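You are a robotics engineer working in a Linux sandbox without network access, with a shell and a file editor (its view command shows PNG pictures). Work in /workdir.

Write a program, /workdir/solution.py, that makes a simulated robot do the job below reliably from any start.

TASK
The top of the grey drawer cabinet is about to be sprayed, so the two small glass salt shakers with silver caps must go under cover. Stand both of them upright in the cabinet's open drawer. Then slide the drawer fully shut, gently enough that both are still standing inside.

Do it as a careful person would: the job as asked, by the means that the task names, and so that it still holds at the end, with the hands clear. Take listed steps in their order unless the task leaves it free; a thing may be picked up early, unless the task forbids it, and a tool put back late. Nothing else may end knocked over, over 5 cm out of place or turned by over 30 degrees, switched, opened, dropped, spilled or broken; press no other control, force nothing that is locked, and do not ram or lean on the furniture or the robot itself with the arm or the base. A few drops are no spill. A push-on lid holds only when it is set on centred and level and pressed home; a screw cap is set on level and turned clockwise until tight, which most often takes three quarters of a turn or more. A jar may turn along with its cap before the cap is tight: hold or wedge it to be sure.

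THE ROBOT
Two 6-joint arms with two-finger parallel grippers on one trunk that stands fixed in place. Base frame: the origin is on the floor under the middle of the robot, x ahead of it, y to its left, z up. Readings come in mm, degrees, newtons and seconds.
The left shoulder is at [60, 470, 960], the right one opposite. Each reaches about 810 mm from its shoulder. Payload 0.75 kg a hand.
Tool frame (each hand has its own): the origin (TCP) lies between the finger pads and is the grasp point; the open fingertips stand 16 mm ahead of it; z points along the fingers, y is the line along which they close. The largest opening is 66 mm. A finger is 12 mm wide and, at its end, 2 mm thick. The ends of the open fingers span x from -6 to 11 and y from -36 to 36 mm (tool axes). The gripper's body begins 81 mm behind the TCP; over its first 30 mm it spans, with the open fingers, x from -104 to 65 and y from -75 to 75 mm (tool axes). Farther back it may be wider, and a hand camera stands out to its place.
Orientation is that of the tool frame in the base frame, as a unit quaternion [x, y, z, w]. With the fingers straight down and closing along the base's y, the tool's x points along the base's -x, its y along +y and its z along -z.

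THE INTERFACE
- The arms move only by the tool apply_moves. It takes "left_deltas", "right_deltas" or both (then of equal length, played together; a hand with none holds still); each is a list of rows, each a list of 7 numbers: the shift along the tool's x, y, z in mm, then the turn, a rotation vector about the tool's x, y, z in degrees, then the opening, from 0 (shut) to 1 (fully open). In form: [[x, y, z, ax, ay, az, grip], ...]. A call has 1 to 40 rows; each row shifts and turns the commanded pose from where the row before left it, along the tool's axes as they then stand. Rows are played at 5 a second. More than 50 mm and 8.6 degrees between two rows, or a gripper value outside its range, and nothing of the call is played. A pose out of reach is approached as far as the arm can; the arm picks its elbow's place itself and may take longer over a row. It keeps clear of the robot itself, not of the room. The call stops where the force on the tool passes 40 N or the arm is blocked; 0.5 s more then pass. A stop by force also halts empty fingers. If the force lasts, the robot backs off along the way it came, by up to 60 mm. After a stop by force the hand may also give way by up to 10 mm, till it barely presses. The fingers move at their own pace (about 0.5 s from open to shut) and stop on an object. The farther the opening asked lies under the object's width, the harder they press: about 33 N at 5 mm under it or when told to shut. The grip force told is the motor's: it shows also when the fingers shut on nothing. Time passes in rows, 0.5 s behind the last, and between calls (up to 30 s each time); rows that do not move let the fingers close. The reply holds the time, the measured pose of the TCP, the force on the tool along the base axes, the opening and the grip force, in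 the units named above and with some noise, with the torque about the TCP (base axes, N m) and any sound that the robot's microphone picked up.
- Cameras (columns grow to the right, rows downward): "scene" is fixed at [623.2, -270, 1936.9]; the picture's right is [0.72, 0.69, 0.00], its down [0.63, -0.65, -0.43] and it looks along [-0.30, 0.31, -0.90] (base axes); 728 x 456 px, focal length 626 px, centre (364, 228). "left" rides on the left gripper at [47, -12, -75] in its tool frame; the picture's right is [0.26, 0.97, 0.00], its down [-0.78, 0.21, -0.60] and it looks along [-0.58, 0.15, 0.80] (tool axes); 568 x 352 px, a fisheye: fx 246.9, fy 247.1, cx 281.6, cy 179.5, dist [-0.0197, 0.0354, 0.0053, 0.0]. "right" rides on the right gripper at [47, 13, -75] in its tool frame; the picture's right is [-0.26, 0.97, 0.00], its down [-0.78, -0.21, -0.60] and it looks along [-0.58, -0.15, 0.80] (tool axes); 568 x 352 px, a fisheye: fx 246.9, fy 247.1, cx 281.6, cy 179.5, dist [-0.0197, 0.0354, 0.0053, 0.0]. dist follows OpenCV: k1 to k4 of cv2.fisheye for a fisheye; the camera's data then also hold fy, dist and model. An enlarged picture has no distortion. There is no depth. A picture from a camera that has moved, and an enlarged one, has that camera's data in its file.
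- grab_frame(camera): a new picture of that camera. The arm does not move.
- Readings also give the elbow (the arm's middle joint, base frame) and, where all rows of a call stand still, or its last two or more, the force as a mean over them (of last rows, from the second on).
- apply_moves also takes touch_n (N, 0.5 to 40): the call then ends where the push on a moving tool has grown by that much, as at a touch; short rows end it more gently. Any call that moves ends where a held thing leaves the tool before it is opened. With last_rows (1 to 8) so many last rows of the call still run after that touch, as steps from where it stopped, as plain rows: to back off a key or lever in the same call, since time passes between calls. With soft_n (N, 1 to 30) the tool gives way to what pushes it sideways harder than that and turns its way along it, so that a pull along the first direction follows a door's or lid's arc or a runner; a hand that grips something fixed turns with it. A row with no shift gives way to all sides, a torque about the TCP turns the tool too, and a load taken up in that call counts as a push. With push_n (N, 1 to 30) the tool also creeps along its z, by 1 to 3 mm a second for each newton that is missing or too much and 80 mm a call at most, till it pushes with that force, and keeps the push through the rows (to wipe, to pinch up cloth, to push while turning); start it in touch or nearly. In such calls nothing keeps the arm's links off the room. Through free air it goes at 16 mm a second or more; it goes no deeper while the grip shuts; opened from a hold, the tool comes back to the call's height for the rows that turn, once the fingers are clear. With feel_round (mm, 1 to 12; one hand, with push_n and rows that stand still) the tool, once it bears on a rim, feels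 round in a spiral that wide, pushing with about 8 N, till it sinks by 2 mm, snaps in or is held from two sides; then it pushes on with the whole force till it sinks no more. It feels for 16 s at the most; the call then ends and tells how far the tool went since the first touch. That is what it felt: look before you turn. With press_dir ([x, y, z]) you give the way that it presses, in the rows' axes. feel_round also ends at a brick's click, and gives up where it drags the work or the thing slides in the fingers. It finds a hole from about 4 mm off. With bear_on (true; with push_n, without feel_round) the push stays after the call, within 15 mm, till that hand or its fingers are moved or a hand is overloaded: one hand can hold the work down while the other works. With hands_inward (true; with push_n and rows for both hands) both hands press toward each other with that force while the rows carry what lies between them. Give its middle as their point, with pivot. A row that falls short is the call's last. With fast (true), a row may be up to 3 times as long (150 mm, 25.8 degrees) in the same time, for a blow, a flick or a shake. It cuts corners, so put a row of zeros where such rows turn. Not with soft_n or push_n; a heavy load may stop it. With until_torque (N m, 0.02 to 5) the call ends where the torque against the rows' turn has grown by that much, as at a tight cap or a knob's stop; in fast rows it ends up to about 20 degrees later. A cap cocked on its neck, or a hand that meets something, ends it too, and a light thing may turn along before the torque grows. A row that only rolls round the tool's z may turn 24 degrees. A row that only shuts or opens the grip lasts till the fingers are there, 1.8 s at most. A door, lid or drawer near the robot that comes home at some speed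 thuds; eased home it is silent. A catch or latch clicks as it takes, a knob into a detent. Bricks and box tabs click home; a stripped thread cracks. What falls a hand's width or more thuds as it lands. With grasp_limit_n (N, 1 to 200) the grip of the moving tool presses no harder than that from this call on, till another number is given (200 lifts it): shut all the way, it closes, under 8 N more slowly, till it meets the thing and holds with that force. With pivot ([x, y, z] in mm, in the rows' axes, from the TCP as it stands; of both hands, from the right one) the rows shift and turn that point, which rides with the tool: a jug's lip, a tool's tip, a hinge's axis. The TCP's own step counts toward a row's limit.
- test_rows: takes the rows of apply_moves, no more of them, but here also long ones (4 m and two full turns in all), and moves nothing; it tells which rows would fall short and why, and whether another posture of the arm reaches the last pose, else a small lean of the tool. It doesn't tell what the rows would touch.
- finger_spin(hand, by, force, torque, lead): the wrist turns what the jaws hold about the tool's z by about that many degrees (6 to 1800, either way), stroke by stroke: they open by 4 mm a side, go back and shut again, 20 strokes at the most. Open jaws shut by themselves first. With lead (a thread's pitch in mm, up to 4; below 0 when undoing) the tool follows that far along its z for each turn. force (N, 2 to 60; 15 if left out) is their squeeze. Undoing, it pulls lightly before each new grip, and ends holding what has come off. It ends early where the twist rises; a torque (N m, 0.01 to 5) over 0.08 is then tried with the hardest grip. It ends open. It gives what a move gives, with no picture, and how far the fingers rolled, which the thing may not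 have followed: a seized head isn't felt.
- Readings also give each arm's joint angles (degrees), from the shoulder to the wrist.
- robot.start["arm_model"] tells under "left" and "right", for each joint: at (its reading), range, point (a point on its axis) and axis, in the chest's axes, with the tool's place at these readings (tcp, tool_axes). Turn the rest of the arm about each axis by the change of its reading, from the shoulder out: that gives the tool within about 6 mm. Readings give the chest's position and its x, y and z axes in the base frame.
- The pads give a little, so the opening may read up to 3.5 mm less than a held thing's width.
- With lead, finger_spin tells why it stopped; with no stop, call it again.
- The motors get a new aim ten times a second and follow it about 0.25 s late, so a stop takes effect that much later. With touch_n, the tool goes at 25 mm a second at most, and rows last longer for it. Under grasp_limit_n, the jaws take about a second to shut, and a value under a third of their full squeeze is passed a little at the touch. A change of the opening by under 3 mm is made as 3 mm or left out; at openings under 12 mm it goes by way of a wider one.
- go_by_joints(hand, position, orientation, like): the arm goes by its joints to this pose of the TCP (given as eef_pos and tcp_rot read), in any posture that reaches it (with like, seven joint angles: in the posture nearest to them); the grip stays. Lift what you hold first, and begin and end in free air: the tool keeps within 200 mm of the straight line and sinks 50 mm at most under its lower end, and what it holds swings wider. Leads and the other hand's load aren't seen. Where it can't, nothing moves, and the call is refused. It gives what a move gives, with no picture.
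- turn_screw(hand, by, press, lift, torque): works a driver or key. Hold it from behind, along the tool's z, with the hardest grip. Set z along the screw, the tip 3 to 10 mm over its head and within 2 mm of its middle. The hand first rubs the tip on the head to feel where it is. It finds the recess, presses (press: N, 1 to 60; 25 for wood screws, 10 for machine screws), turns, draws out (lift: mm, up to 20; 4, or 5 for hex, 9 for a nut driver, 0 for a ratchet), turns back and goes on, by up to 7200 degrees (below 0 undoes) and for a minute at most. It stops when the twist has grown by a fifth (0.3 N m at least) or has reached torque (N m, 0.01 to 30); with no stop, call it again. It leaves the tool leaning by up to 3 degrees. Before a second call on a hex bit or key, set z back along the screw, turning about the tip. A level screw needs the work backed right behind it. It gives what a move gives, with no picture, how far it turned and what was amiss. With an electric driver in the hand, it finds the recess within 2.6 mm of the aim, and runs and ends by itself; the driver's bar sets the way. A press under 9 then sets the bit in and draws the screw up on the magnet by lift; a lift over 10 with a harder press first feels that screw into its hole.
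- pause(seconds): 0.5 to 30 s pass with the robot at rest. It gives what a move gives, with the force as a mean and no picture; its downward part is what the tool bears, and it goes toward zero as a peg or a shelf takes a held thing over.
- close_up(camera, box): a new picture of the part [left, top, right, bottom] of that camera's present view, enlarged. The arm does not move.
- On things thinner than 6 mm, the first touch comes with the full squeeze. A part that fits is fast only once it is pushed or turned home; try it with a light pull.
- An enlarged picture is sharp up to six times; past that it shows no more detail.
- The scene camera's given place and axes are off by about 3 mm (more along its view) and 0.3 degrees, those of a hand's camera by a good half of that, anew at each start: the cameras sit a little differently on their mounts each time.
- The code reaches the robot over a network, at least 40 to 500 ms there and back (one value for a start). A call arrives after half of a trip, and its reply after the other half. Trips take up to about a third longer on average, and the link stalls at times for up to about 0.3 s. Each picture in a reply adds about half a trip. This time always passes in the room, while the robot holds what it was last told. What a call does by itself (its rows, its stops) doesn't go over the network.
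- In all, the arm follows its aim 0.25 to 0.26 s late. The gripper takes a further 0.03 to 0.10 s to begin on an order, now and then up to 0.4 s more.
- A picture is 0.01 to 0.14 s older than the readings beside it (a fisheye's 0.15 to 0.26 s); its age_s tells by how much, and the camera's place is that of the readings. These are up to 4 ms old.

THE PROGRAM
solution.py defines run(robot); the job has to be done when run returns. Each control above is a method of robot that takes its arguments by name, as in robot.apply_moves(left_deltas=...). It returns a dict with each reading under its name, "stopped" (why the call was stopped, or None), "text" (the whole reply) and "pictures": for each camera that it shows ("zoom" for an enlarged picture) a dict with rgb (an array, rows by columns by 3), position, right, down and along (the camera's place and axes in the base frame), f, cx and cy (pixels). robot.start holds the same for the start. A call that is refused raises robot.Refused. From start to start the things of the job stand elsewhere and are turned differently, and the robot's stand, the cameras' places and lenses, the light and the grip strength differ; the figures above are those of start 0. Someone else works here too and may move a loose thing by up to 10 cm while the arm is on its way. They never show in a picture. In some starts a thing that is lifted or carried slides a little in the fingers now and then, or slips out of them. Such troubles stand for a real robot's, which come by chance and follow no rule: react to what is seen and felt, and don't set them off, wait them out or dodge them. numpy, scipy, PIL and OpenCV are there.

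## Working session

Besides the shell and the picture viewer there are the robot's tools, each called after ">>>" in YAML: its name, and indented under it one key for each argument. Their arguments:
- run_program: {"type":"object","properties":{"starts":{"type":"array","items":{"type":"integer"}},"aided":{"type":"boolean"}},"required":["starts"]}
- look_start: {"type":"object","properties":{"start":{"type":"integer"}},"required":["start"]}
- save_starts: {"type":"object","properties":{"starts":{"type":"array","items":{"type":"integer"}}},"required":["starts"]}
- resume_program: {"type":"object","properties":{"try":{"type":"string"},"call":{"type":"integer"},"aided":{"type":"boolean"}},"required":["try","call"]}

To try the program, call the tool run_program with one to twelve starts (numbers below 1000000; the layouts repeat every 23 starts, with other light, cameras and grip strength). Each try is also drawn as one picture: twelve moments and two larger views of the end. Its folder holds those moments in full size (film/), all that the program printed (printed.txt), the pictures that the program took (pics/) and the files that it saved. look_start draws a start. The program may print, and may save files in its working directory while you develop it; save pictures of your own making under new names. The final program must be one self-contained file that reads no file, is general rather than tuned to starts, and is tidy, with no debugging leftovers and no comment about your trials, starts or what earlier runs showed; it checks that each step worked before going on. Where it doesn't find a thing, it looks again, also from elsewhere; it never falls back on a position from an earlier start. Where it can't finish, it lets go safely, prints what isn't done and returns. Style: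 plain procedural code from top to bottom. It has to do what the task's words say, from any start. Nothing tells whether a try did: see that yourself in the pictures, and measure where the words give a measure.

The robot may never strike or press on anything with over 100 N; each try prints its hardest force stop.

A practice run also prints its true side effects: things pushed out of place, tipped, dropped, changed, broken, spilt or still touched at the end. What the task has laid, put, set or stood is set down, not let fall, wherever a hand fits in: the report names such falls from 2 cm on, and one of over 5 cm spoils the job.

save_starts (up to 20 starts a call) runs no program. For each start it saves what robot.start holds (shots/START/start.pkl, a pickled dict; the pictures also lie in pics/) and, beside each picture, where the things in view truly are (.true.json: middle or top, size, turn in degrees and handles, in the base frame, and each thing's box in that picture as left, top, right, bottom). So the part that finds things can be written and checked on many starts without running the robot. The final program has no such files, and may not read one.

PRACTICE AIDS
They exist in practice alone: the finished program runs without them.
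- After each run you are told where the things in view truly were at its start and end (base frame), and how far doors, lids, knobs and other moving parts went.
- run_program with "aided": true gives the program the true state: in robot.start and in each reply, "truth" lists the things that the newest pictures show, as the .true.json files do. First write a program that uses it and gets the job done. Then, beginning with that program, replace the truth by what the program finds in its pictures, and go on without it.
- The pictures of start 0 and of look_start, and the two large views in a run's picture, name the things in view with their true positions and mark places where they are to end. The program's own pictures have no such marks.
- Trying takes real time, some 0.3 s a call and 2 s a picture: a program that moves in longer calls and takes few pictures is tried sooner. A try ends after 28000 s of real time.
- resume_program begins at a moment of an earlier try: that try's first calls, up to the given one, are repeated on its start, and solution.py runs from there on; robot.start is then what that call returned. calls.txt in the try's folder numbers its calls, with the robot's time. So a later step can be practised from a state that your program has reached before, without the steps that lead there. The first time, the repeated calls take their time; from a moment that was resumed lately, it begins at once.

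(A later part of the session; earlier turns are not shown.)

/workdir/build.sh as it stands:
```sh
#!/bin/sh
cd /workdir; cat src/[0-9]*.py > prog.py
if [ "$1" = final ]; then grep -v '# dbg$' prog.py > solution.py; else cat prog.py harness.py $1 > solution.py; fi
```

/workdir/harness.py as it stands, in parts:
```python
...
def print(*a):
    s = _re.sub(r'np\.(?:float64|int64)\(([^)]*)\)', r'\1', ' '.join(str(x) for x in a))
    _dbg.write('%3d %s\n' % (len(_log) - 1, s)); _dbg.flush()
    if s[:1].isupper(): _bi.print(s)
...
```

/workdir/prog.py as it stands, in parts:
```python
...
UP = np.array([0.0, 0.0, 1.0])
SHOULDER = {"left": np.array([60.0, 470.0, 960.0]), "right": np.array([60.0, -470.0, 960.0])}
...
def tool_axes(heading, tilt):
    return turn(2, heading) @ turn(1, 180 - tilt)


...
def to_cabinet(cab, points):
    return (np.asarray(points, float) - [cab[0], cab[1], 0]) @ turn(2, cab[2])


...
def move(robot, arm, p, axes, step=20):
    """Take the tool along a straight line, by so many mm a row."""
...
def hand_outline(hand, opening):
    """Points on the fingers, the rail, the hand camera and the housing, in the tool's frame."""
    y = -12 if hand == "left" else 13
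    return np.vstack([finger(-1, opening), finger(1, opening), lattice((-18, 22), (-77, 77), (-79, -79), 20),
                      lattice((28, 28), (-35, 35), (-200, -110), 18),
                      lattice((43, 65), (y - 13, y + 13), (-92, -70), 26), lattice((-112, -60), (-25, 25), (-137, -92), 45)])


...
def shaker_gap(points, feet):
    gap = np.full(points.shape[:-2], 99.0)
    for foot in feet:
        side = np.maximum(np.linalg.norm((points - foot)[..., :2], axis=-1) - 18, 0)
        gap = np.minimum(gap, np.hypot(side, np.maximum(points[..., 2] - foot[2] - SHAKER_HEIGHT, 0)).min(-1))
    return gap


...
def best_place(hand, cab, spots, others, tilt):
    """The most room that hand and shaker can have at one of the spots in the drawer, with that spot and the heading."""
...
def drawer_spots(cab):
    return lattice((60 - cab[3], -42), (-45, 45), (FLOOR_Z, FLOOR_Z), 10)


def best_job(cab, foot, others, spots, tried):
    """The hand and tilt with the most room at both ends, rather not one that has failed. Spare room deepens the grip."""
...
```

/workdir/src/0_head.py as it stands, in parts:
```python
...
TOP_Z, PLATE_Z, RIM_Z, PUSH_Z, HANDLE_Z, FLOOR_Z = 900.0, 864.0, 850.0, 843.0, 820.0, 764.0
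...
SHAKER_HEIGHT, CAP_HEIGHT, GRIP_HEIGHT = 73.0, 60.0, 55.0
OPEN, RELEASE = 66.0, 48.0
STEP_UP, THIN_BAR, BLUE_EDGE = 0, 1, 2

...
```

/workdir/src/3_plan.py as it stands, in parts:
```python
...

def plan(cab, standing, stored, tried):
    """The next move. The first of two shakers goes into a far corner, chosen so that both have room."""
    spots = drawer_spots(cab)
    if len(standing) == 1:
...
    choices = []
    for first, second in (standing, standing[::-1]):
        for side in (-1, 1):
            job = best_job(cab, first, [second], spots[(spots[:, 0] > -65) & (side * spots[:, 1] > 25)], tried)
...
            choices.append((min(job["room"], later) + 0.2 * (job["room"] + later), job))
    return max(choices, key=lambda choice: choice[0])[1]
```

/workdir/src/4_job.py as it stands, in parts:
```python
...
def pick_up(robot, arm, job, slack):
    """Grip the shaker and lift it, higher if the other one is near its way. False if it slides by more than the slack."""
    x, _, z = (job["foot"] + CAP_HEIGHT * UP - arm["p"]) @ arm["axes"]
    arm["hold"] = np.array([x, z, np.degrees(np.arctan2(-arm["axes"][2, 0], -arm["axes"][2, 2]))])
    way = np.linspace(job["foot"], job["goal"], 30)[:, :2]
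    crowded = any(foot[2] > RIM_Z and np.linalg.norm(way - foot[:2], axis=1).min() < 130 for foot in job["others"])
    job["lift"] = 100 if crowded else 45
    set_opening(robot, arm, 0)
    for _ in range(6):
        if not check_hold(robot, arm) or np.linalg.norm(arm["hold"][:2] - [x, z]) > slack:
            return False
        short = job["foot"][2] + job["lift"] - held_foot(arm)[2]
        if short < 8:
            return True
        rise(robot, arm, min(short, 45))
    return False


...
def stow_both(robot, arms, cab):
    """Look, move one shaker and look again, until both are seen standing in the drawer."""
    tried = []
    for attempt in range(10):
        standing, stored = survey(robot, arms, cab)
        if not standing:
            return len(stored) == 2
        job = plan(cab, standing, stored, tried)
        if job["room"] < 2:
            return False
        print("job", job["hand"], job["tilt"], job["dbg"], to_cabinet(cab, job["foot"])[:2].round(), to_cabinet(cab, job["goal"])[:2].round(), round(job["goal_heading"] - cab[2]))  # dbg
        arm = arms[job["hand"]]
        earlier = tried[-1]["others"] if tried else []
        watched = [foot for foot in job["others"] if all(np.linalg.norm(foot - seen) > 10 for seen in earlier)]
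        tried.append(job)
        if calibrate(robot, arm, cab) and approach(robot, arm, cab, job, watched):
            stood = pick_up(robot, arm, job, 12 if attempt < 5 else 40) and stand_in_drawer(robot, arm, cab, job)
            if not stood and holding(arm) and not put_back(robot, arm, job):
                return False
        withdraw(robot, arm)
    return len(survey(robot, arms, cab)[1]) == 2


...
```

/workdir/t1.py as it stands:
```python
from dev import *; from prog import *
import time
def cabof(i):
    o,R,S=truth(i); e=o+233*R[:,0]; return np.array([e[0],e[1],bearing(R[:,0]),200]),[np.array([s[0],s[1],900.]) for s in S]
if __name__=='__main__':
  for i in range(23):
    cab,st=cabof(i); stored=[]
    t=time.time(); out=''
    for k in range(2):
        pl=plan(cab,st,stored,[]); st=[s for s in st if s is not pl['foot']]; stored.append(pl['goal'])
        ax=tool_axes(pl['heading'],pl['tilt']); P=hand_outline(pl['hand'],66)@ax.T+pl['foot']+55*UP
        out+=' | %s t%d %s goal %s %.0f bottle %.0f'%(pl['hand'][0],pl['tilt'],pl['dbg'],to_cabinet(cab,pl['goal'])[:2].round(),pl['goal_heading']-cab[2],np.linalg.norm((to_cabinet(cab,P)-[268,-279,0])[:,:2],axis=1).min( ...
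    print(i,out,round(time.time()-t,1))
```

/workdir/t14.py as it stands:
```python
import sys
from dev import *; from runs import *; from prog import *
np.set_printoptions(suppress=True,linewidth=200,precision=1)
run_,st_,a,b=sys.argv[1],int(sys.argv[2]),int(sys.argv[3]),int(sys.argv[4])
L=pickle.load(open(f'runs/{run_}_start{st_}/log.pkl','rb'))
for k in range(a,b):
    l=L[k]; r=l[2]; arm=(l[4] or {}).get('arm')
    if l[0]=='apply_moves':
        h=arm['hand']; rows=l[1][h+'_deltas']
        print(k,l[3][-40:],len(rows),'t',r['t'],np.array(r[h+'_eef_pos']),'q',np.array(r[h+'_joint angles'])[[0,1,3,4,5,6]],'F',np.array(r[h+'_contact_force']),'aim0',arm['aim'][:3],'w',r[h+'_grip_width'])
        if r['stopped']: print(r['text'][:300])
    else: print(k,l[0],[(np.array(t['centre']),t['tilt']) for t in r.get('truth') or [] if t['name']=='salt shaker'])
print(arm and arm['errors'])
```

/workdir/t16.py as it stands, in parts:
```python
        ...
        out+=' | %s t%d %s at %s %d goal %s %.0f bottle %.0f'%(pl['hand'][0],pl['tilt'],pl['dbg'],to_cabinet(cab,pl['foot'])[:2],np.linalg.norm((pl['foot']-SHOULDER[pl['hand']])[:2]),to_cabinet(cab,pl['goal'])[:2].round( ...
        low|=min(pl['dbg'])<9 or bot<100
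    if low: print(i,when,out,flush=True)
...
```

```bash
cd /workdir && python t14.py 012 17 28 36 | grep -v "^left\|^right\|^t:"; echo; python t14.py 013 37 28 39 | grep -v "^left\|^right\|^t:"; echo; python t14.py 014 25 88 102 | grep -v "^left\|^right\|^t:"; echo;  python t14.py 015 1 101 112 | grep -v "^left\|^right\|^t:"; cat runs/015_start17/printed.txt; tail -3 runs/015_start17/calls.txt
```

```text
28 close_up [(array([ 479., -346.,  936.]), 0), (array([ 619., -318.,  936.]), 0)]
29 stow/set_opening/send 4 t 65.0 [ 627.1 -312.5  952.2] q [16.3 32.  67.5 -2.8 55.9 -1.8] F [-6.9 -1.6  1.2] aim0 [16.1 43.1 56.4] w 31.0
30 stow/move/play/send 5 t 66.9 [ 626.1 -312.6  969.1] q [16.3 32.1 63.8 -2.6 60.7 -2. ] F [-3.8 -0.5 -8.8] aim0 [16.1 43.1 56.4] w 31.0
31 close_up [(array([ 479., -346.,  936.]), 0), (array([ 619., -318.,  954.]), 1)]
32 stow/move/play/send 9 t 70.1 [ 609.1 -318.5 1019.4] q [16.2 26.5 63.6 -2.4 65.6 -2.3] F [0.8 1.4 0.2] aim0 [16.1 41.  52.7] w 0.0
33 withdraw/set_opening/send 4 t 72.0 [ 609.1 -318.5 1019.5] q [16.2 26.5 63.5 -2.4 65.6 -2.3] F [-4.3 -2.2 -1.5] aim0 [16.2 37.7 52.4] w 47.5
34 withdraw/move/play/send 4 t 73.7 [ 599.6 -320.7 1048.9] q [16.2 23.8 62.5 -2.3 68.6 -2.3] F [ 0.7  0.4 -9.1] aim0 [16.2 37.7 52.4] w 47.5
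35 withdraw/park/swing/play/send 19 t 78.3 [ 243.  -468.6 1132.7] q [ -0.1 -39.  110.    0.5  97.   -0.4] F [ 2.8  1.5 -0.7] aim0 [16.2 33.3 51. ] w 47.5
[-1.4  0.9 -0.6  3.2 -1.   1.5 -8.9 -6.3  1.9]

28 stow_both/approach/settle/move/play/send 2 t 60.1 [646.  144.5 952.5] q [28.5 41.5 56.2  2.6 41.8  3.8] F [-14.3   8.9  -3.8] aim0 [-28.6  53.   44.7] w 65.9
29 close_up [(array([ 554., -125.,  936.]), 0), (array([640., 143., 936.]), 0)]
30 stow_both/pick_up/set_opening/send 4 t 62.1 [646.7 144.1 954. ] q [28.5 41.5 56.1  2.7 41.7  3.8] F [-9.5  5.6 -0.1] aim0 [-28.6  52.2  44.7] w 30.5
31 ck_up/move_away/<genexpr>/move/play/send 5 t 63.7 [645.8 142.9 971.8] q [28.6 41.5 52.5  2.9 46.1  3.7] F [-13.3   6.9  -7.4] aim0 [-28.6  52.2  44.7] w 30.5
32 ck_up/move_away/<genexpr>/move/play/send 4 t 65.8 [634.3 148.6 986.7] q [28.6 37.7 56.4  3.1 46.   3.6] F [-6.8  3.3 -2.5] aim0 [-28.6  51.5  41. ] w 0.0
33 ck_up/move_away/<genexpr>/move/play/send 2 t 67.0 [634.1 150.3 986.1] q [28.6 37.7 56.4  2.5 46.3  3.6] F [-4.   2.3 -1.2] aim0 [-28.6  48.8  45.4] w 0.0
ri
34 ck_up/move_away/<genexpr>/move/play/send 2 t 68.0 [635.  149.2 989.7] q [28.6 37.5 56.3  2.7 45.9  3.6] F [16.4 -8.9 -1.1] aim0 [-28.6  48.8  45.3] w 0.0
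35 stow_both/withdraw/set_opening/send 4 t 69.7 [635.  149.5 990.5] q [28.6 37.4 56.3  2.7 46.   3.6] F [11.6 -5.6 -3.2] aim0 [-28.6  47.   45. ] w 47.8
36 hdraw/move_away/<genexpr>/move/play/send 7 t 71.7 [ 604.1  165.9 1053.7] q [28.5 27.5 61.6  2.9 49.6  3.7] F [ 22.3 -13.7   3.8] aim0 [-28.6  47.   45. ] w 47.8
37 /withdraw/park/<genexpr>/swing/play/send 23 t 76.8 [ 244.9  473.9 1134.9] q [ -1.9 -38.2 109.2   0.7  97.4  -1.3] F [ 7.6 -2.3  7.3] aim0 [-28.4  37.7  50. ] w 47.8
38 grab_frame [(array([ 554., -125.,  936.]), 0), (array([607., 164., 936.]), 0)]
[ 0.3  0.2  0.4  1.7 -0.1  5.8 -3.2 -0.7  1.8]

88 stow_both/approach/settle/move/play/send 2 t 138.5 [641.4 156.  947.4] q [28.5 39.3 61.2 -0.3 39.   1.5] F [10.9 -6.2 -1. ] aim0 [-28.7  49.2  50.8] w 66.0
89 stow_both/approach/settle/move/play/send 2 t 139.5 [641.2 156.1 947.6] q [28.5 39.3 61.2 -0.3 39.1  1.5] F [13.2 -7.2 -2.1] aim0 [-28.7  48.7  50.5] w 66.0
90 stow_both/approach/settle/move/play/send 2 t 140.5 [641.4 156.8 949.8] q [28.5 39.1 61.2 -0.7 39.1  2.3] F [ 7.7 -3.3 -5.3] aim0 [-28.7  48.3  50.5] w 66.0
91 close_up [(array([429., 164., 800.]), 0), (array([640., 158., 936.]), 0)]
92 stow_both/pick_up/set_opening/send 4 t 142.6 [641.7 156.4 950.8] q [28.5 39.  61.2 -0.7 39.1  2.4] F [ 3.7 -1.  -0.7] aim0 [-28.7  48.   50.4] w 32.0
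93 close_up [(array([429., 164., 800.]), 0), (array([640., 158., 937.]), 0)]
94 /rise/move_away/<genexpr>/move/play/send 7 t 145.1 [632.1 162.  991.1] q [28.5 35.1 60.3 -1.  44.   2.4] F [ -1.3   1.3 -10.2] aim0 [-28.7  48.   50.4] w 32.0
95 close_up [(array([429., 164., 800.]), 0), (array([631., 164., 977.]), 0)]
96 close_up [(array([429., 164., 800.]), 0), (array([631., 164., 978.]), 0)]
97 nd_in_drawer/carry/settle/move/play/send 16 t 148.5 [544.  186.4 998.4] q [ 36.8  18.7  85.8 -28.1  41.9  47.6] F [-1.8 -0.3 -0.9] aim0 [-28.7  43.7  49.2] w 0.0
98 stow_both/withdraw/set_opening/send 4 t 150.1 [544.  186.9 998.6] q [ 36.8  18.7  85.8 -28.3  42.1  47.6] F [-4.8  4.6 -3. ] aim0 [-36.8  29.9  74.7] w 47.6
99 hdraw/move_away/<genexpr>/move/play/send 6 t 152.0 [ 513.   190.  1058.7] q [ 39.2  10.9  86.3 -27.8  48.3  46.8] F [ 2.1 -0.2 -8. ] aim0 [-36.8  29.9  74.7] w 47.6
100 /withdraw/park/<genexpr>/swing/play/send 21 t 156.8 [ 243.5  469.4 1130.5] q [ -1.5 -38.4 110.1   1.5  97.2  -2.3] F [ 6.  -2.   8.8] aim0 [-39.3  20.6  74.9] w 47.6
101 grab_frame [(array([429., 164., 800.]), 0), (array([580., 183., 936.]), 0)]
[-0.1 -0.3  0.5  0.1  0.8  0.9 18.1 -1.1 -3.7]

101 close_up [(array([494.,  -7., 936.]), 0), (array([691., 221., 936.]), 0)]
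102 ow_both/pick_up/pick_up/set_opening/send 4 t 171.8 [694.9 214.9 948.9] q [22.2 46.3 47.6 -1.3 46.7 -1.8] F [ 6.6 -2.6  5.6] aim0 [-22.1  57.8  35.9] w 31.5
103 close_up [(array([494.,  -7., 936.]), 0), (array([692., 219., 937.]), 0)]
104 /rise/move_away/<genexpr>/move/play/send 8 t 174.5 [673.9 222.5 967.1] q [22.2 41.2 52.7 -1.  49.1 -2.3] F [ 27.1 -11.2  -0.4] aim0 [-22.1  57.8  35.9] w 31.5
105 close_up [(array([494.,  -7., 936.]), 0), (array([670., 226., 955.]), 2)]
106 /rise/move_away/<genexpr>/move/play/send 5 t 177.3 [669.5 224.6 998.6] q [22.2 39.1 50.6 -1.  52.7 -2.6] F [ 9.4 -3.   3. ] aim0 [-22.1  50.   41.5] w 0.0
107 /rise/move_away/<genexpr>/move/play/send 2 t 178.3 [668.4 225.1 994.4] q [22.2 39.1 51.2 -1.  52.6 -2.6] F [12.2 -4.3  3.6] aim0 [-22.2  50.2  39.6] w 0.0
108 stow_both/withdraw/set_opening/send 4 t 180.1 [666.8 225.8 992.3] q [22.2 39.1 51.5 -1.1 53.  -2.6] F [-14.2   6.2  -6.2] aim0 [-22.2  50.2  40.3] w 48.2
109 hdraw/move_away/<genexpr>/move/play/send 6 t 182.0 [ 641.1  235.8 1049.2] q [22.2 31.3 54.3 -0.8 57.3 -2.6] F [ 25.1 -10.1   5.1] aim0 [-22.2  50.2  40.3] w 48.2
110 /withdraw/park/<genexpr>/swing/play/send 22 t 187.0 [ 241.6  473.6 1134.9] q [ -2.  -39.  109.6   0.8  97.4  -1.7] F [-0.9 -1.2 -1.3] aim0 [-22.2  40.8  43.6] w 48.2
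111 grab_frame [(array([494.,  -7., 936.]), 0), (array([679., 225., 936.]), 0)]
[  1.6  -0.3   0.1  -2.   -0.8  -0.4 -10.4  -0.7  -0.3]
FORCED cabinet 0.48 [ 442.4 -231.1  -45.   201. ]
FORCED cabinet 0.48 [ 442.4 -231.1  -45.   201.1]
FORCED cabinet 0.48 [ 442.4 -231.2  -45.   201. ]
STOP 165 stow_both/pick_up/pick_up/rise/move_away/<genexpr>/move/play/send stopped in row 5 (right hand): the held thing left the tool; the commanded pose is now the measured one
Done: both shakers stand in the drawer and it is shut.
313 600.5 s apply_moves
314 609.0 s apply_moves
315 609.3 s close_up
```

```bash
cd /workdir && cat > t23.py <<'E'
from t1 import *
import sys
def carry_gap(job):
    t=np.linspace(0,1,20)
    feet=job["foot"]+np.outer(t,job["goal"]-job["foot"])*[1,1,0]+45*UP
    axes=tool_axes(job["heading"]+t*(job["goal_heading"]-job["heading"]),job["tilt"])
    pts=hand_outline(job["hand"],32)@axes.transpose(0,2,1)+(feet+job["grip"]*UP)[:,None]
    return shaker_gap(pts,job["others"]).min(), shaker_gap(feet,job["others"])-19
for i in range(int(sys.argv[1]),23,2):
    cab,st=cabof(i); spots=drawer_spots(cab); out=str(i)
    for first,second in (st,st[::-1]):
        ch=[]
        for side in (-1,1):
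            job=best_job(cab,first,[second],spots[(spots[:,0]>-65)&(side*spots[:,1]>25)],[])
            if job['room']<0: continue
            later=best_job(cab,second,[job['goal']],spots,[])
            ch.append((min(job['room'],later['room']),job,later))
        if not ch: out+=' | none'; continue
        m,job,later=max(ch,key=lambda c:c[0])
        out+=' | %s t%d room %.0f later t%d %.0f gaps %.0f %.0f'%(to_cabinet(cab,first)[:2].round(),job['tilt'],job['room'],later.get('tilt',0),later['room'],*carry_gap(job))
    print(out,flush=True)
E
(python t23.py 0 > /tmp/a & python t23.py 1 > /tmp/b; wait; cat /tmp/a /tmp/b | sort -n)
```

```text
0 | [  53. -172.] t50 room 11 later t35 17 gaps 34 32 | [ 72. -56.] t40 room 17 later t30 11 gaps 79 80
1 | [  21. -157.] t35 room 15 later t40 14 gaps 99 80 | [218.  73.] t45 room 18 later t35 15 gaps 99 80
2 | [ 85. -20.] t20 room 16 later t40 19 gaps 56 48 | [167. -42.] t30 room 7 later t20 21 gaps 9 -19
3 | [55. 45.] t15 room 17 later t40 14 gaps 98 80 | [174.   3.] t45 room 16 later t15 25 gaps 5 -12
4 | [ 60. -89.] t20 room 20 later t40 14 gaps 99 80 | [201. -84.] t45 room 18 later t20 24 gaps 4 -5
5 | [178. -43.] t25 room 21 later t15 21 gaps 5 -7 | [ 59. -36.] t25 room 21 later t15 21 gaps 80 80
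6 | [  60. -164.] t35 room 10 later t30 17 gaps 23 20 | [  87. -100.] t35 room 18 later t30 15 gaps 31 32
7 | [  94. -100.] t25 room 21 later t15 20 gaps 99 80 | [120.  67.] t25 room 21 later t15 21 gaps 89 80
8 | [ 68. -20.] t30 room 24 later t20 21 gaps 48 49 | [112.  54.] t30 room 24 later t20 21 gaps 32 31
9 | [168. -42.] t40 room 21 later t15 24 gaps 3 -19 | [28. -9.] t25 room 23 later t35 14 gaps 99 80
10 | [  53. -175.] t35 room 22 later t35 15 gaps 99 80 | [188.  18.] t40 room 21 later t35 16 gaps 99 80
11 | [  19. -101.] t40 room 17 later t40 19 gaps 62 80 | [104. -21.] t40 room 17 later t35 20 gaps 33 35
12 | [184. -54.] t25 room 21 later t15 21 gaps 2 -19 | [ 30. -13.] t25 room 21 later t15 21 gaps 99 80
13 | [  33. -211.] t30 room 24 later t30 17 gaps 99 80 | [171. -21.] t35 room 24 later t30 17 gaps 99 80
14 | [  81. -225.] t55 room 8 later t40 19 gaps 99 80 | [167.  43.] t40 room 17 later t30 11 gaps 99 80
15 | [40. 27.] t25 room 21 later t15 21 gaps 86 80 | [129. -88.] t25 room 21 later t15 21 gaps 18 11
16 | [  31. -184.] t40 room 18 later t20 23 gaps 5 -4 | [ 17. -54.] t20 room 17 later t40 16 gaps 93 80
17 | [110. -56.] t25 room 21 later t25 19 gaps 99 80 | [189.  63.] t25 room 21 later t15 21 gaps 58 72
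18 | [31.  8.] t25 room 21 later t15 21 gaps 77 80 | [126. -80.] t25 room 21 later t15 21 gaps 7 -11
19 | [ 37. -93.] t25 room 22 later t20 20 gaps 53 54 | [ 95. -19.] t30 room 23 later t15 24 gaps 49 53
20 | [64. 18.] t25 room 21 later t25 19 gaps 84 77 | [124. 115.] t25 room 21 later t15 21 gaps 25 28
21 | [ 23. -47.] t15 room 17 later t30 18 gaps 99 80 | [179.  60.] t35 room 24 later t15 23 gaps 43 53
22 | [152. -51.] t25 room 21 later t15 20 gaps 65 56 | [195.  32.] t25 room 21 later t15 21 gaps 39 46
```

```bash
cd /workdir && cat > ed.py <<'E'
def sub(path, old, new):
    s=open(path).read(); assert s.count(old)==1,(path,old,s.count(old)); open(path,'w').write(s.replace(old,new))
E
python - <<'E'
from ed import sub
sub('src/0_head.py','''OPEN, RELEASE = 66.0, 48.0
''','''OPEN, RELEASE, LOW_LIFT, HIGH_LIFT = 66.0, 48.0, 45.0, 100.0
''')
sub('src/3_plan.py','''def plan(cab, standing, stored, tried):
    """The next move. The first of two shakers goes into a far corner, chosen so that both have room."""
    spots = drawer_spots(cab)
    if len(standing) == 1:
        return best_job(cab, standing[0], stored, spots, tried)
''','''def needed_lift(job):
    """A shaker is carried low over the top unless the other one stands in its way."""
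    t = np.linspace(0, 1, 20)
    feet = job["foot"] + np.outer(t, job["goal"] - job["foot"]) * [1, 1, 0] + LOW_LIFT * UP
    axes = tool_axes(job["heading"] + t * (job["goal_heading"] - job["heading"]), job["tilt"])
    points = hand_outline(job["hand"], 32) @ axes.transpose(0, 2, 1) + (feet + job["grip"] * UP)[:, None]
    return LOW_LIFT if min(shaker_gap(points, job["others"]).min(), shaker_gap(feet, job["others"]) - 19) > 22 else HIGH_LIFT


def plan(cab, standing, stored, tried):
    """The next move. The first of two shakers goes into a far corner, chosen so that both have room and go low."""
    spots = drawer_spots(cab)
    if len(standing) == 1:
        return best_job(cab, standing[0], stored, spots, tried)
''')
sub('src/3_plan.py','''            later = best_job(cab, second, [job["goal"]], spots, tried)["room"] if job["room"] > 0 else -99
            choices.append((min(job["room"], later) + 0.2 * (job["room"] + later), job))
    return max(choices, key=lambda choice: choice[0])[1]''','''            later = best_job(cab, second, [job["goal"]], spots, tried)["room"] if job["room"] > 0 else -99
            low = min(job["room"], later) > 6 and needed_lift(job) == LOW_LIFT
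            choices.append((min(job["room"], later) + 0.2 * (job["room"] + later) + 20 * low, job))
    return max(choices, key=lambda choice: choice[0])[1]''')
sub('src/4_job.py','''    """Grip the shaker and lift it, higher if the other one is near its way. False if it slides by more than the slack."""''','''    """Grip the shaker and lift it. False if it slides by more than the slack."""''')
sub('src/4_job.py','''    way = np.linspace(job["foot"], job["goal"], 30)[:, :2]
    crowded = any(foot[2] > RIM_Z and np.linalg.norm(way - foot[:2], axis=1).min() < 130 for foot in job["others"])
    job["lift"] = 100 if crowded else 45
''','''    job["lift"] = needed_lift(job)
''')
sub('src/4_job.py','''round(job["goal_heading"] - cab[2]))  # dbg''','''round(job["goal_heading"] - cab[2]), needed_lift(job))  # dbg''')
sub('t1.py',"pl['goal_heading']-cab[2],np.linalg.norm((to_cabinet(cab,P)-[268,-279,0])[:,:2],axis=1).min())","pl['goal_heading']-cab[2],np.linalg.norm((to_cabinet(cab,P)-[268,-279,0])[:,:2],axis=1).min())+' L%d'%needed_lift(pl)")
sub('t16.py',"        low|=min(pl['dbg'])<9 or bot<100","        out+=' L%d'%needed_lift(pl); low|=min(pl['dbg'])<9 or bot<100 or needed_lift(pl)>50")
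E
./build.sh; (python t1.py > /tmp/a & python t16.py 1 > /tmp/b; wait; cat /tmp/a /tmp/b)
```

```text
0  | l t35 (19, 22) goal [-62.  35.] 40 bottle 256 L45 | r t30 (22, 9) goal [-111.  -25.] 90 bottle 186 L45 9.1
1  | l t45 (15, 22) goal [-52.  35.] 30 bottle 320 L45 | l t35 (19, 13) goal [-91. -45.] -90 bottle 230 L45 6.2
2  | l t30 (21, 21) goal [-52.  35.] 40 bottle 260 L45 | l t35 (14, 13) goal [-91. -45.] -90 bottle 212 L45 4.3
3  | l t15 (22, 14) goal [-62. -35.] -40 bottle 301 L45 | l t40 (17, 12) goal [-52.  35.] 10 bottle 261 L45 3.6
4  | r t40 (13, 15) goal [-42.  35.] 10 bottle 129 L45 | r t25 (22, 21) goal [-81. -25.] -40 bottle 216 L45 4.3
5  | r t25 (19, 18) goal [-62.  35.] 40 bottle 228 L45 | r t15 (22, 17) goal [-91. -25.] -30 bottle 166 L45 3.4
6  | l t35 (15, 23) goal [-62.  35.] 50 bottle 211 L45 | l t30 (13, 15) goal [-91. -45.] -90 bottle 183 L45 5.5
7  | r t25 (22, 18) goal [-62.  35.] 40 bottle 281 L45 | r t15 (22, 17) goal [-91. -25.] -30 bottle 165 L45 3.3
8  | l t30 (21, 21) goal [-52.  35.] 40 bottle 314 L45 | l t20 (22, 18) goal [-101.  -45.] -90 bottle 249 L45 4.0
9  | l t25 (22, 19) goal [-62.  35.] 40 bottle 294 L45 | l t35 (13, 13) goal [-91. -45.] -90 bottle 211 L45 3.8
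10  | l t40 (18, 23) goal [-52.  35.] 40 bottle 263 L45 | l t35 (19, 13) goal [-91. -45.] -90 bottle 194 L45 5.1
11  | l t40 (19, 15) goal [-42. -35.] -10 bottle 270 L45 | l t40 (17, 17) goal [-62.  35.] 30 bottle 276 L45 4.9
12  | r t25 (19, 18) goal [-62.  35.] 40 bottle 264 L45 | r t15 (22, 17) goal [-91. -25.] -30 bottle 153 L45 3.1
13  | l t35 (21, 23) goal [-62.  35.] 50 bottle 231 L45 | l t30 (21, 15) goal [-91. -45.] -90 bottle 188 L45 5.5
14  | l t40 (17, 22) goal [-52.  35.] 40 bottle 301 L45 | r t30 (22, 9) goal [-111.  -25.] 90 bottle 145 L45 5.6
15  | r t25 (21, 18) goal [-62.  35.] 40 bottle 288 L45 | r t15 (22, 17) goal [-91. -25.] -30 bottle 150 L45 3.2
16  | l t20 (20, 14) goal [-52. -35.] -30 bottle 261 L45 | l t40 (15, 14) goal [-52.  35.] 10 bottle 222 L45 5.0
17  | r t25 (22, 18) goal [-62.  35.] 40 bottle 251 L45 | r t15 (22, 17) goal [-91. -25.] -30 bottle 186 L45 3.7
18  | r t25 (20, 18) goal [-62.  35.] 40 bottle 279 L45 | r t15 (22, 17) goal [-91. -25.] -30 bottle 158 L45 3.0
19  | l t30 (20, 21) goal [-52.  35.] 40 bottle 256 L45 | l t15 (20, 21) goal [-101.  -15.] 80 bottle 212 L45 3.3
20  | r t25 (19, 18) goal [-62.  35.] 40 bottle 318 L45 | r t15 (22, 17) goal [-91. -25.] -30 bottle 274 L45 3.5
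21  | l t35 (21, 23) goal [-62.  35.] 50 bottle 308 L45 | l t15 (22, 20) goal [-101.  -45.] -90 bottle 251 L45 3.3
22  | r t25 (19, 18) goal [-62.  35.] 40 bottle 229 L45 | r t15 (22, 17) goal [-91. -25.] -30 bottle 169 L45 3.3
10 1  | l t40 (18, 23) at [188.  18.] 651 goal [-52.  35.] 40 bottle 263 L45 | l t50 (12, 7) at [ 105. -215.] 709 goal [-52. -25.] 0 bottle 151 L45
0 46
```

```bash
cd /workdir && cat > force2.py <<'E'


# ---- forced flat hand ----
_best_pick, _plan = best_pick, plan
_T = {}
def best_pick(hand, foot, others, tilt):
    r = _best_pick(hand, foot, others, tilt)
    return (-99, r[1]) if _T.get('far') is not None and np.linalg.norm(foot - _T['far']) < 5 and tilt < _T['t'] else r
def plan(cab, standing, stored, tried):
    _T['far'] = None
    if len(standing) == 2:
        _T['far'] = max(standing, key=lambda f: min(np.linalg.norm(f - s) for s in SHOULDER.values()))
        for _T['t'] in (65, 60, 55, 50):
            job = _plan(cab, standing, stored, tried)
            if job['room'] > 2 and job['tilt'] >= _T['t']: break
        print('FORCED tilt', job['tilt'], job['room'])
        return job
    return _plan(cab, standing, stored, tried)
E
./build.sh force2.py; cat > t24.py <<'E'
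from t1 import *
import prog
for i in (1,10,13,14,21,11,0,8):
    cab,st=cabof(i); spots=drawer_spots(cab); far=max(st,key=lambda f:min(np.linalg.norm(f-s) for s in SHOULDER.values())); out=str(i)
    oth=[s for s in st if s is not far]
    for t in (55,60,65):
        r=max((min(best_pick(h,far,oth,t)[0],best_place(h,cab,spots[(spots[:,0]>-65)&(abs(spots[:,1])>25)],[],t)[0]),h) for h in SHOULDER)
        out+=' t%d %.0f %s'%(t,*r)
    print(out)
E
python t24.py
```

```text
1 t55 12 left t60 10 left t65 6 left
10 t55 10 left t60 9 left t65 6 left
13 t55 9 left t60 9 left t65 6 left
14 t55 11 left t60 9 left t65 6 left
21 t55 9 left t60 8 left t65 6 left
11 t55 10 left t60 9 left t65 6 left
0 t55 10 left t60 9 left t65 6 left
8 t55 8 left t60 8 left t65 6 left
```

>>> run_program:
  starts: [1,10,13,21]
  aided: true

```text
start 1: the program ran to its end; ended at 272 s after 161 calls; force stops 0; side effects: none; picture: runs/016_start1/film.png
truly, at the start (base frame, mm): salt shaker middle [494.0, -7.0, 936.0], turned -38.0 degrees; tart tins drawer inside top [433.0, 150.0, 764.0], turned -90.0 degrees; salt shaker middle [691.0, 223.0, 936.0], turned 151.0 degrees; tart tins drawer middle [378.0, 150.0, 796.0], slid to 200.0 (shut 0.0, open 228.0); tart tin middle [620.0, 347.0, 910.0], turned -91.0 degrees; nozzles drawer middle [578.0, 369.0, 796.0], slid to 0.0 (shut 0.0, open 228.0)
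truly, at the end (base frame, mm): salt shaker middle [581.0, 102.0, 800.0], turned -80.0 degrees; salt shaker middle [631.0, 183.0, 800.0], turned -169.0 degrees; tart tins drawer middle [578.0, 150.0, 796.0], slid to -0.0 (shut 0.0, open 228.0)
truly, parts that move: tart tins drawer slides from 0 (shut) to 228 (open) mm: 200 at the start, -0 to 200 on the way, -0 at the end; nozzles drawer slides from 0 (shut) to 228 (open) mm: 0 at the start, 0 to 0 on the way, 0 at the end; pourers drawer slides from 0 (shut) to 228 (open) mm: 0 at the start, 0 to 0 on the way, 0 at the end; napkin rings drawer slides from 0 (shut) to 228 (open) mm: 0 at the start, 0 to 0 on the way, 0 at the end; dariole molds drawer slides from 0 (shut) to 228 (open) mm: 0 at the start, 0 to 0 on the way, 0 at the end; descaler spray trigger turns from 0 (shut) to 24 (open) degrees: -0 at the start, -0 to -0 on the way, -0 at the end; egg cups drawer slides from 0 (shut) to 228 (open) mm: 0 at the start, 0 to 0 on the way, 0 at the end; measuring cups drawer slides from 0 (shut) to 228 (open) mm: 0 at the start, 0 to 0 on the way, 0 at the end
FORCED tilt 65 5.306438419627314
Done: both shakers stand in the drawer and it is shut.

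start 10: the program ran to its end; ended at 316 s after 176 calls; force stops 0; side effects: none; picture: runs/016_start10/film.png
truly, at the start (base frame, mm): salt shaker middle [526.0, 25.0, 936.0], turned 63.0 degrees; tart tins drawer inside top [433.0, 200.0, 764.0], turned -90.0 degrees; salt shaker middle [661.0, 218.0, 936.0], turned 112.0 degrees; tart tins drawer middle [378.0, 200.0, 796.0], slid to 200.0 (shut 0.0, open 228.0); tart tin middle [620.0, 397.0, 910.0], turned -91.0 degrees; nozzles drawer middle [578.0, 419.0, 796.0], slid to 0.0 (shut 0.0, open 228.0)
truly, at the end (base frame, mm): salt shaker middle [586.0, 194.0, 800.0], turned 136.0 degrees; salt shaker middle [628.0, 241.0, 800.0], turned 156.0 degrees; tart tins drawer middle [578.0, 200.0, 796.0], slid to -0.0 (shut 0.0, open 228.0); tart tin middle [620.0, 397.0, 910.0], turned -91.0 degrees
truly, parts that move: tart tins drawer slides from 0 (shut) to 228 (open) mm: 200 at the start, -0 to 200 on the way, -0 at the end; nozzles drawer slides from 0 (shut) to 228 (open) mm: 0 at the start, 0 to 0 on the way, 0 at the end; pourers drawer slides from 0 (shut) to 228 (open) mm: 0 at the start, 0 to 0 on the way, 0 at the end; dariole molds drawer slides from 0 (shut) to 228 (open) mm: 0 at the start, 0 to 0 on the way, 0 at the end; napkin rings drawer slides from 0 (shut) to 228 (open) mm: 0 at the start, 0 to 0 on the way, 0 at the end; descaler spray trigger turns from 0 (shut) to 24 (open) degrees: -0 at the start, -0 to -0 on the way, -0 at the end; egg cups drawer slides from 0 (shut) to 228 (open) mm: 0 at the start, 0 to 0 on the way, 0 at the end; measuring cups drawer slides from 0 (shut) to 228 (open) mm: 0 at the start, 0 to 0 on the way, 0 at the end
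FORCED tilt 65 5.261554806826909
STOP 98 stow_both/stand_in_drawer/carry/settle/move/play/send stopped in row 5 (left hand): the held thing left the tool; the commanded pose is now the measured one
Done: both shakers stand in the drawer and it is shut.

start 13: the program ran to its end; ended at 353 s after 255 calls; force stops 1, the hardest at 44 N; side effects: salt shaker broken; salt shaker was dropped, not set down; salt shaker was let fall 6091 cm into its place; picture: runs/016_start13/film.png
truly, at the start (base frame, mm): salt shaker middle [506.0, 39.0, 936.0], turned 31.0 degrees; tart tins drawer inside top [432.0, 250.0, 764.0], turned -90.0 degrees; salt shaker middle [644.0, 229.0, 936.0], turned 0.0 degrees; tart tins drawer middle [378.0, 250.0, 796.0], slid to 200.0 (shut 0.0, open 228.0); tart tin middle [619.0, 447.0, 910.0], turned -91.0 degrees; nozzles drawer middle [578.0, 469.0, 796.0], slid to 0.0 (shut 0.0, open 228.0)
truly, at the end (base frame, mm): salt shaker middle [411.0, 271.0, 800.0], turned 123.0 degrees; tart tins drawer inside top [433.0, 250.0, 764.0], turned -90.0 degrees; salt shaker middle [-214777.0, -13922.0, -60002.0], turned 145.0 degrees; tart tins drawer middle [378.0, 250.0, 796.0], slid to 200.0 (shut 0.0, open 228.0); tart tin middle [619.0, 447.0, 910.0], turned -91.0 degrees
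truly, parts that move: tart tins drawer slides from 0 (shut) to 228 (open) mm: 200 at the start, 200 to 200 on the way, 200 at the end; nozzles drawer slides from 0 (shut) to 228 (open) mm: 0 at the start, 0 to 0 on the way, 0 at the end; pourers drawer slides from 0 (shut) to 228 (open) mm: 0 at the start, 0 to 0 on the way, 0 at the end; napkin rings drawer slides from 0 (shut) to 228 (open) mm: 0 at the start, 0 to 0 on the way, 0 at the end; dariole molds drawer slides from 0 (shut) to 228 (open) mm: 0 at the start, 0 to 0 on the way, -0 at the end; egg cups drawer slides from 0 (shut) to 228 (open) mm: 0 at the start, 0 to 0 on the way, 0 at the end; descaler spray trigger turns from 0 (shut) to 24 (open) degrees: -0 at the start, -0 to -0 on the way, -0 at the end; card stands drawer slides from 0 (shut) to 228 (open) mm: 0 at the start, 0 to 0 on the way, 0 at the end
FORCED tilt 65 5.22394845199716
FORCED tilt 65 5.224093063833653
STOP 136 stow_both/approach/reach_out/swing/play/send stopped in row 7 (left hand): the force on the tool passed its limit at 44 N (the readings are from after the stop); the commanded pose is now the measured one
Not done: the two shakers are not both standing in the drawer, so it was left open.

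start 21: the program ran to its end; ended at 229 s after 137 calls; force stops 0; side effects: none; picture: runs/016_start21/film.png
truly, at the start (base frame, mm): salt shaker middle [496.0, 153.0, 936.0], turned 125.0 degrees; tart tins drawer inside top [432.0, 200.0, 764.0], turned -90.0 degrees; salt shaker middle [652.0, 260.0, 936.0], turned 81.0 degrees; tart tins drawer middle [378.0, 200.0, 796.0], slid to 200.0 (shut 0.0, open 228.0); tart tin middle [619.0, 397.0, 910.0], turned -91.0 degrees; nozzles drawer middle [578.0, 419.0, 796.0], slid to 0.0 (shut 0.0, open 228.0)
truly, at the end (base frame, mm): salt shaker middle [577.0, 194.0, 800.0], turned -160.0 degrees; salt shaker middle [625.0, 243.0, 800.0], turned 126.0 degrees; tart tins drawer middle [578.0, 200.0, 796.0], slid to -0.0 (shut 0.0, open 228.0); tart tin middle [619.0, 397.0, 910.0], turned -91.0 degrees
truly, parts that move: tart tins drawer slides from 0 (shut) to 228 (open) mm: 200 at the start, -0 to 200 on the way, -0 at the end; nozzles drawer slides from 0 (shut) to 228 (open) mm: 0 at the start, 0 to 0 on the way, 0 at the end; pourers drawer slides from 0 (shut) to 228 (open) mm: 0 at the start, 0 to 0 on the way, 0 at the end; napkin rings drawer slides from 0 (shut) to 228 (open) mm: 0 at the start, 0 to 0 on the way, 0 at the end; dariole molds drawer slides from 0 (shut) to 228 (open) mm: 0 at the start, 0 to 0 on the way, 0 at the end; descaler spray trigger turns from 0 (shut) to 24 (open) degrees: -0 at the start, -0 to -0 on the way, -0 at the end; egg cups drawer slides from 0 (shut) to 228 (open) mm: 0 at the start, 0 to 0 on the way, 0 at the end; measuring cups drawer slides from 0 (shut) to 228 (open) mm: 0 at the start, 0 to 0 on the way, 0 at the end
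FORCED tilt 65 5.285743120108484
Done: both shakers stand in the drawer and it is shut.
```

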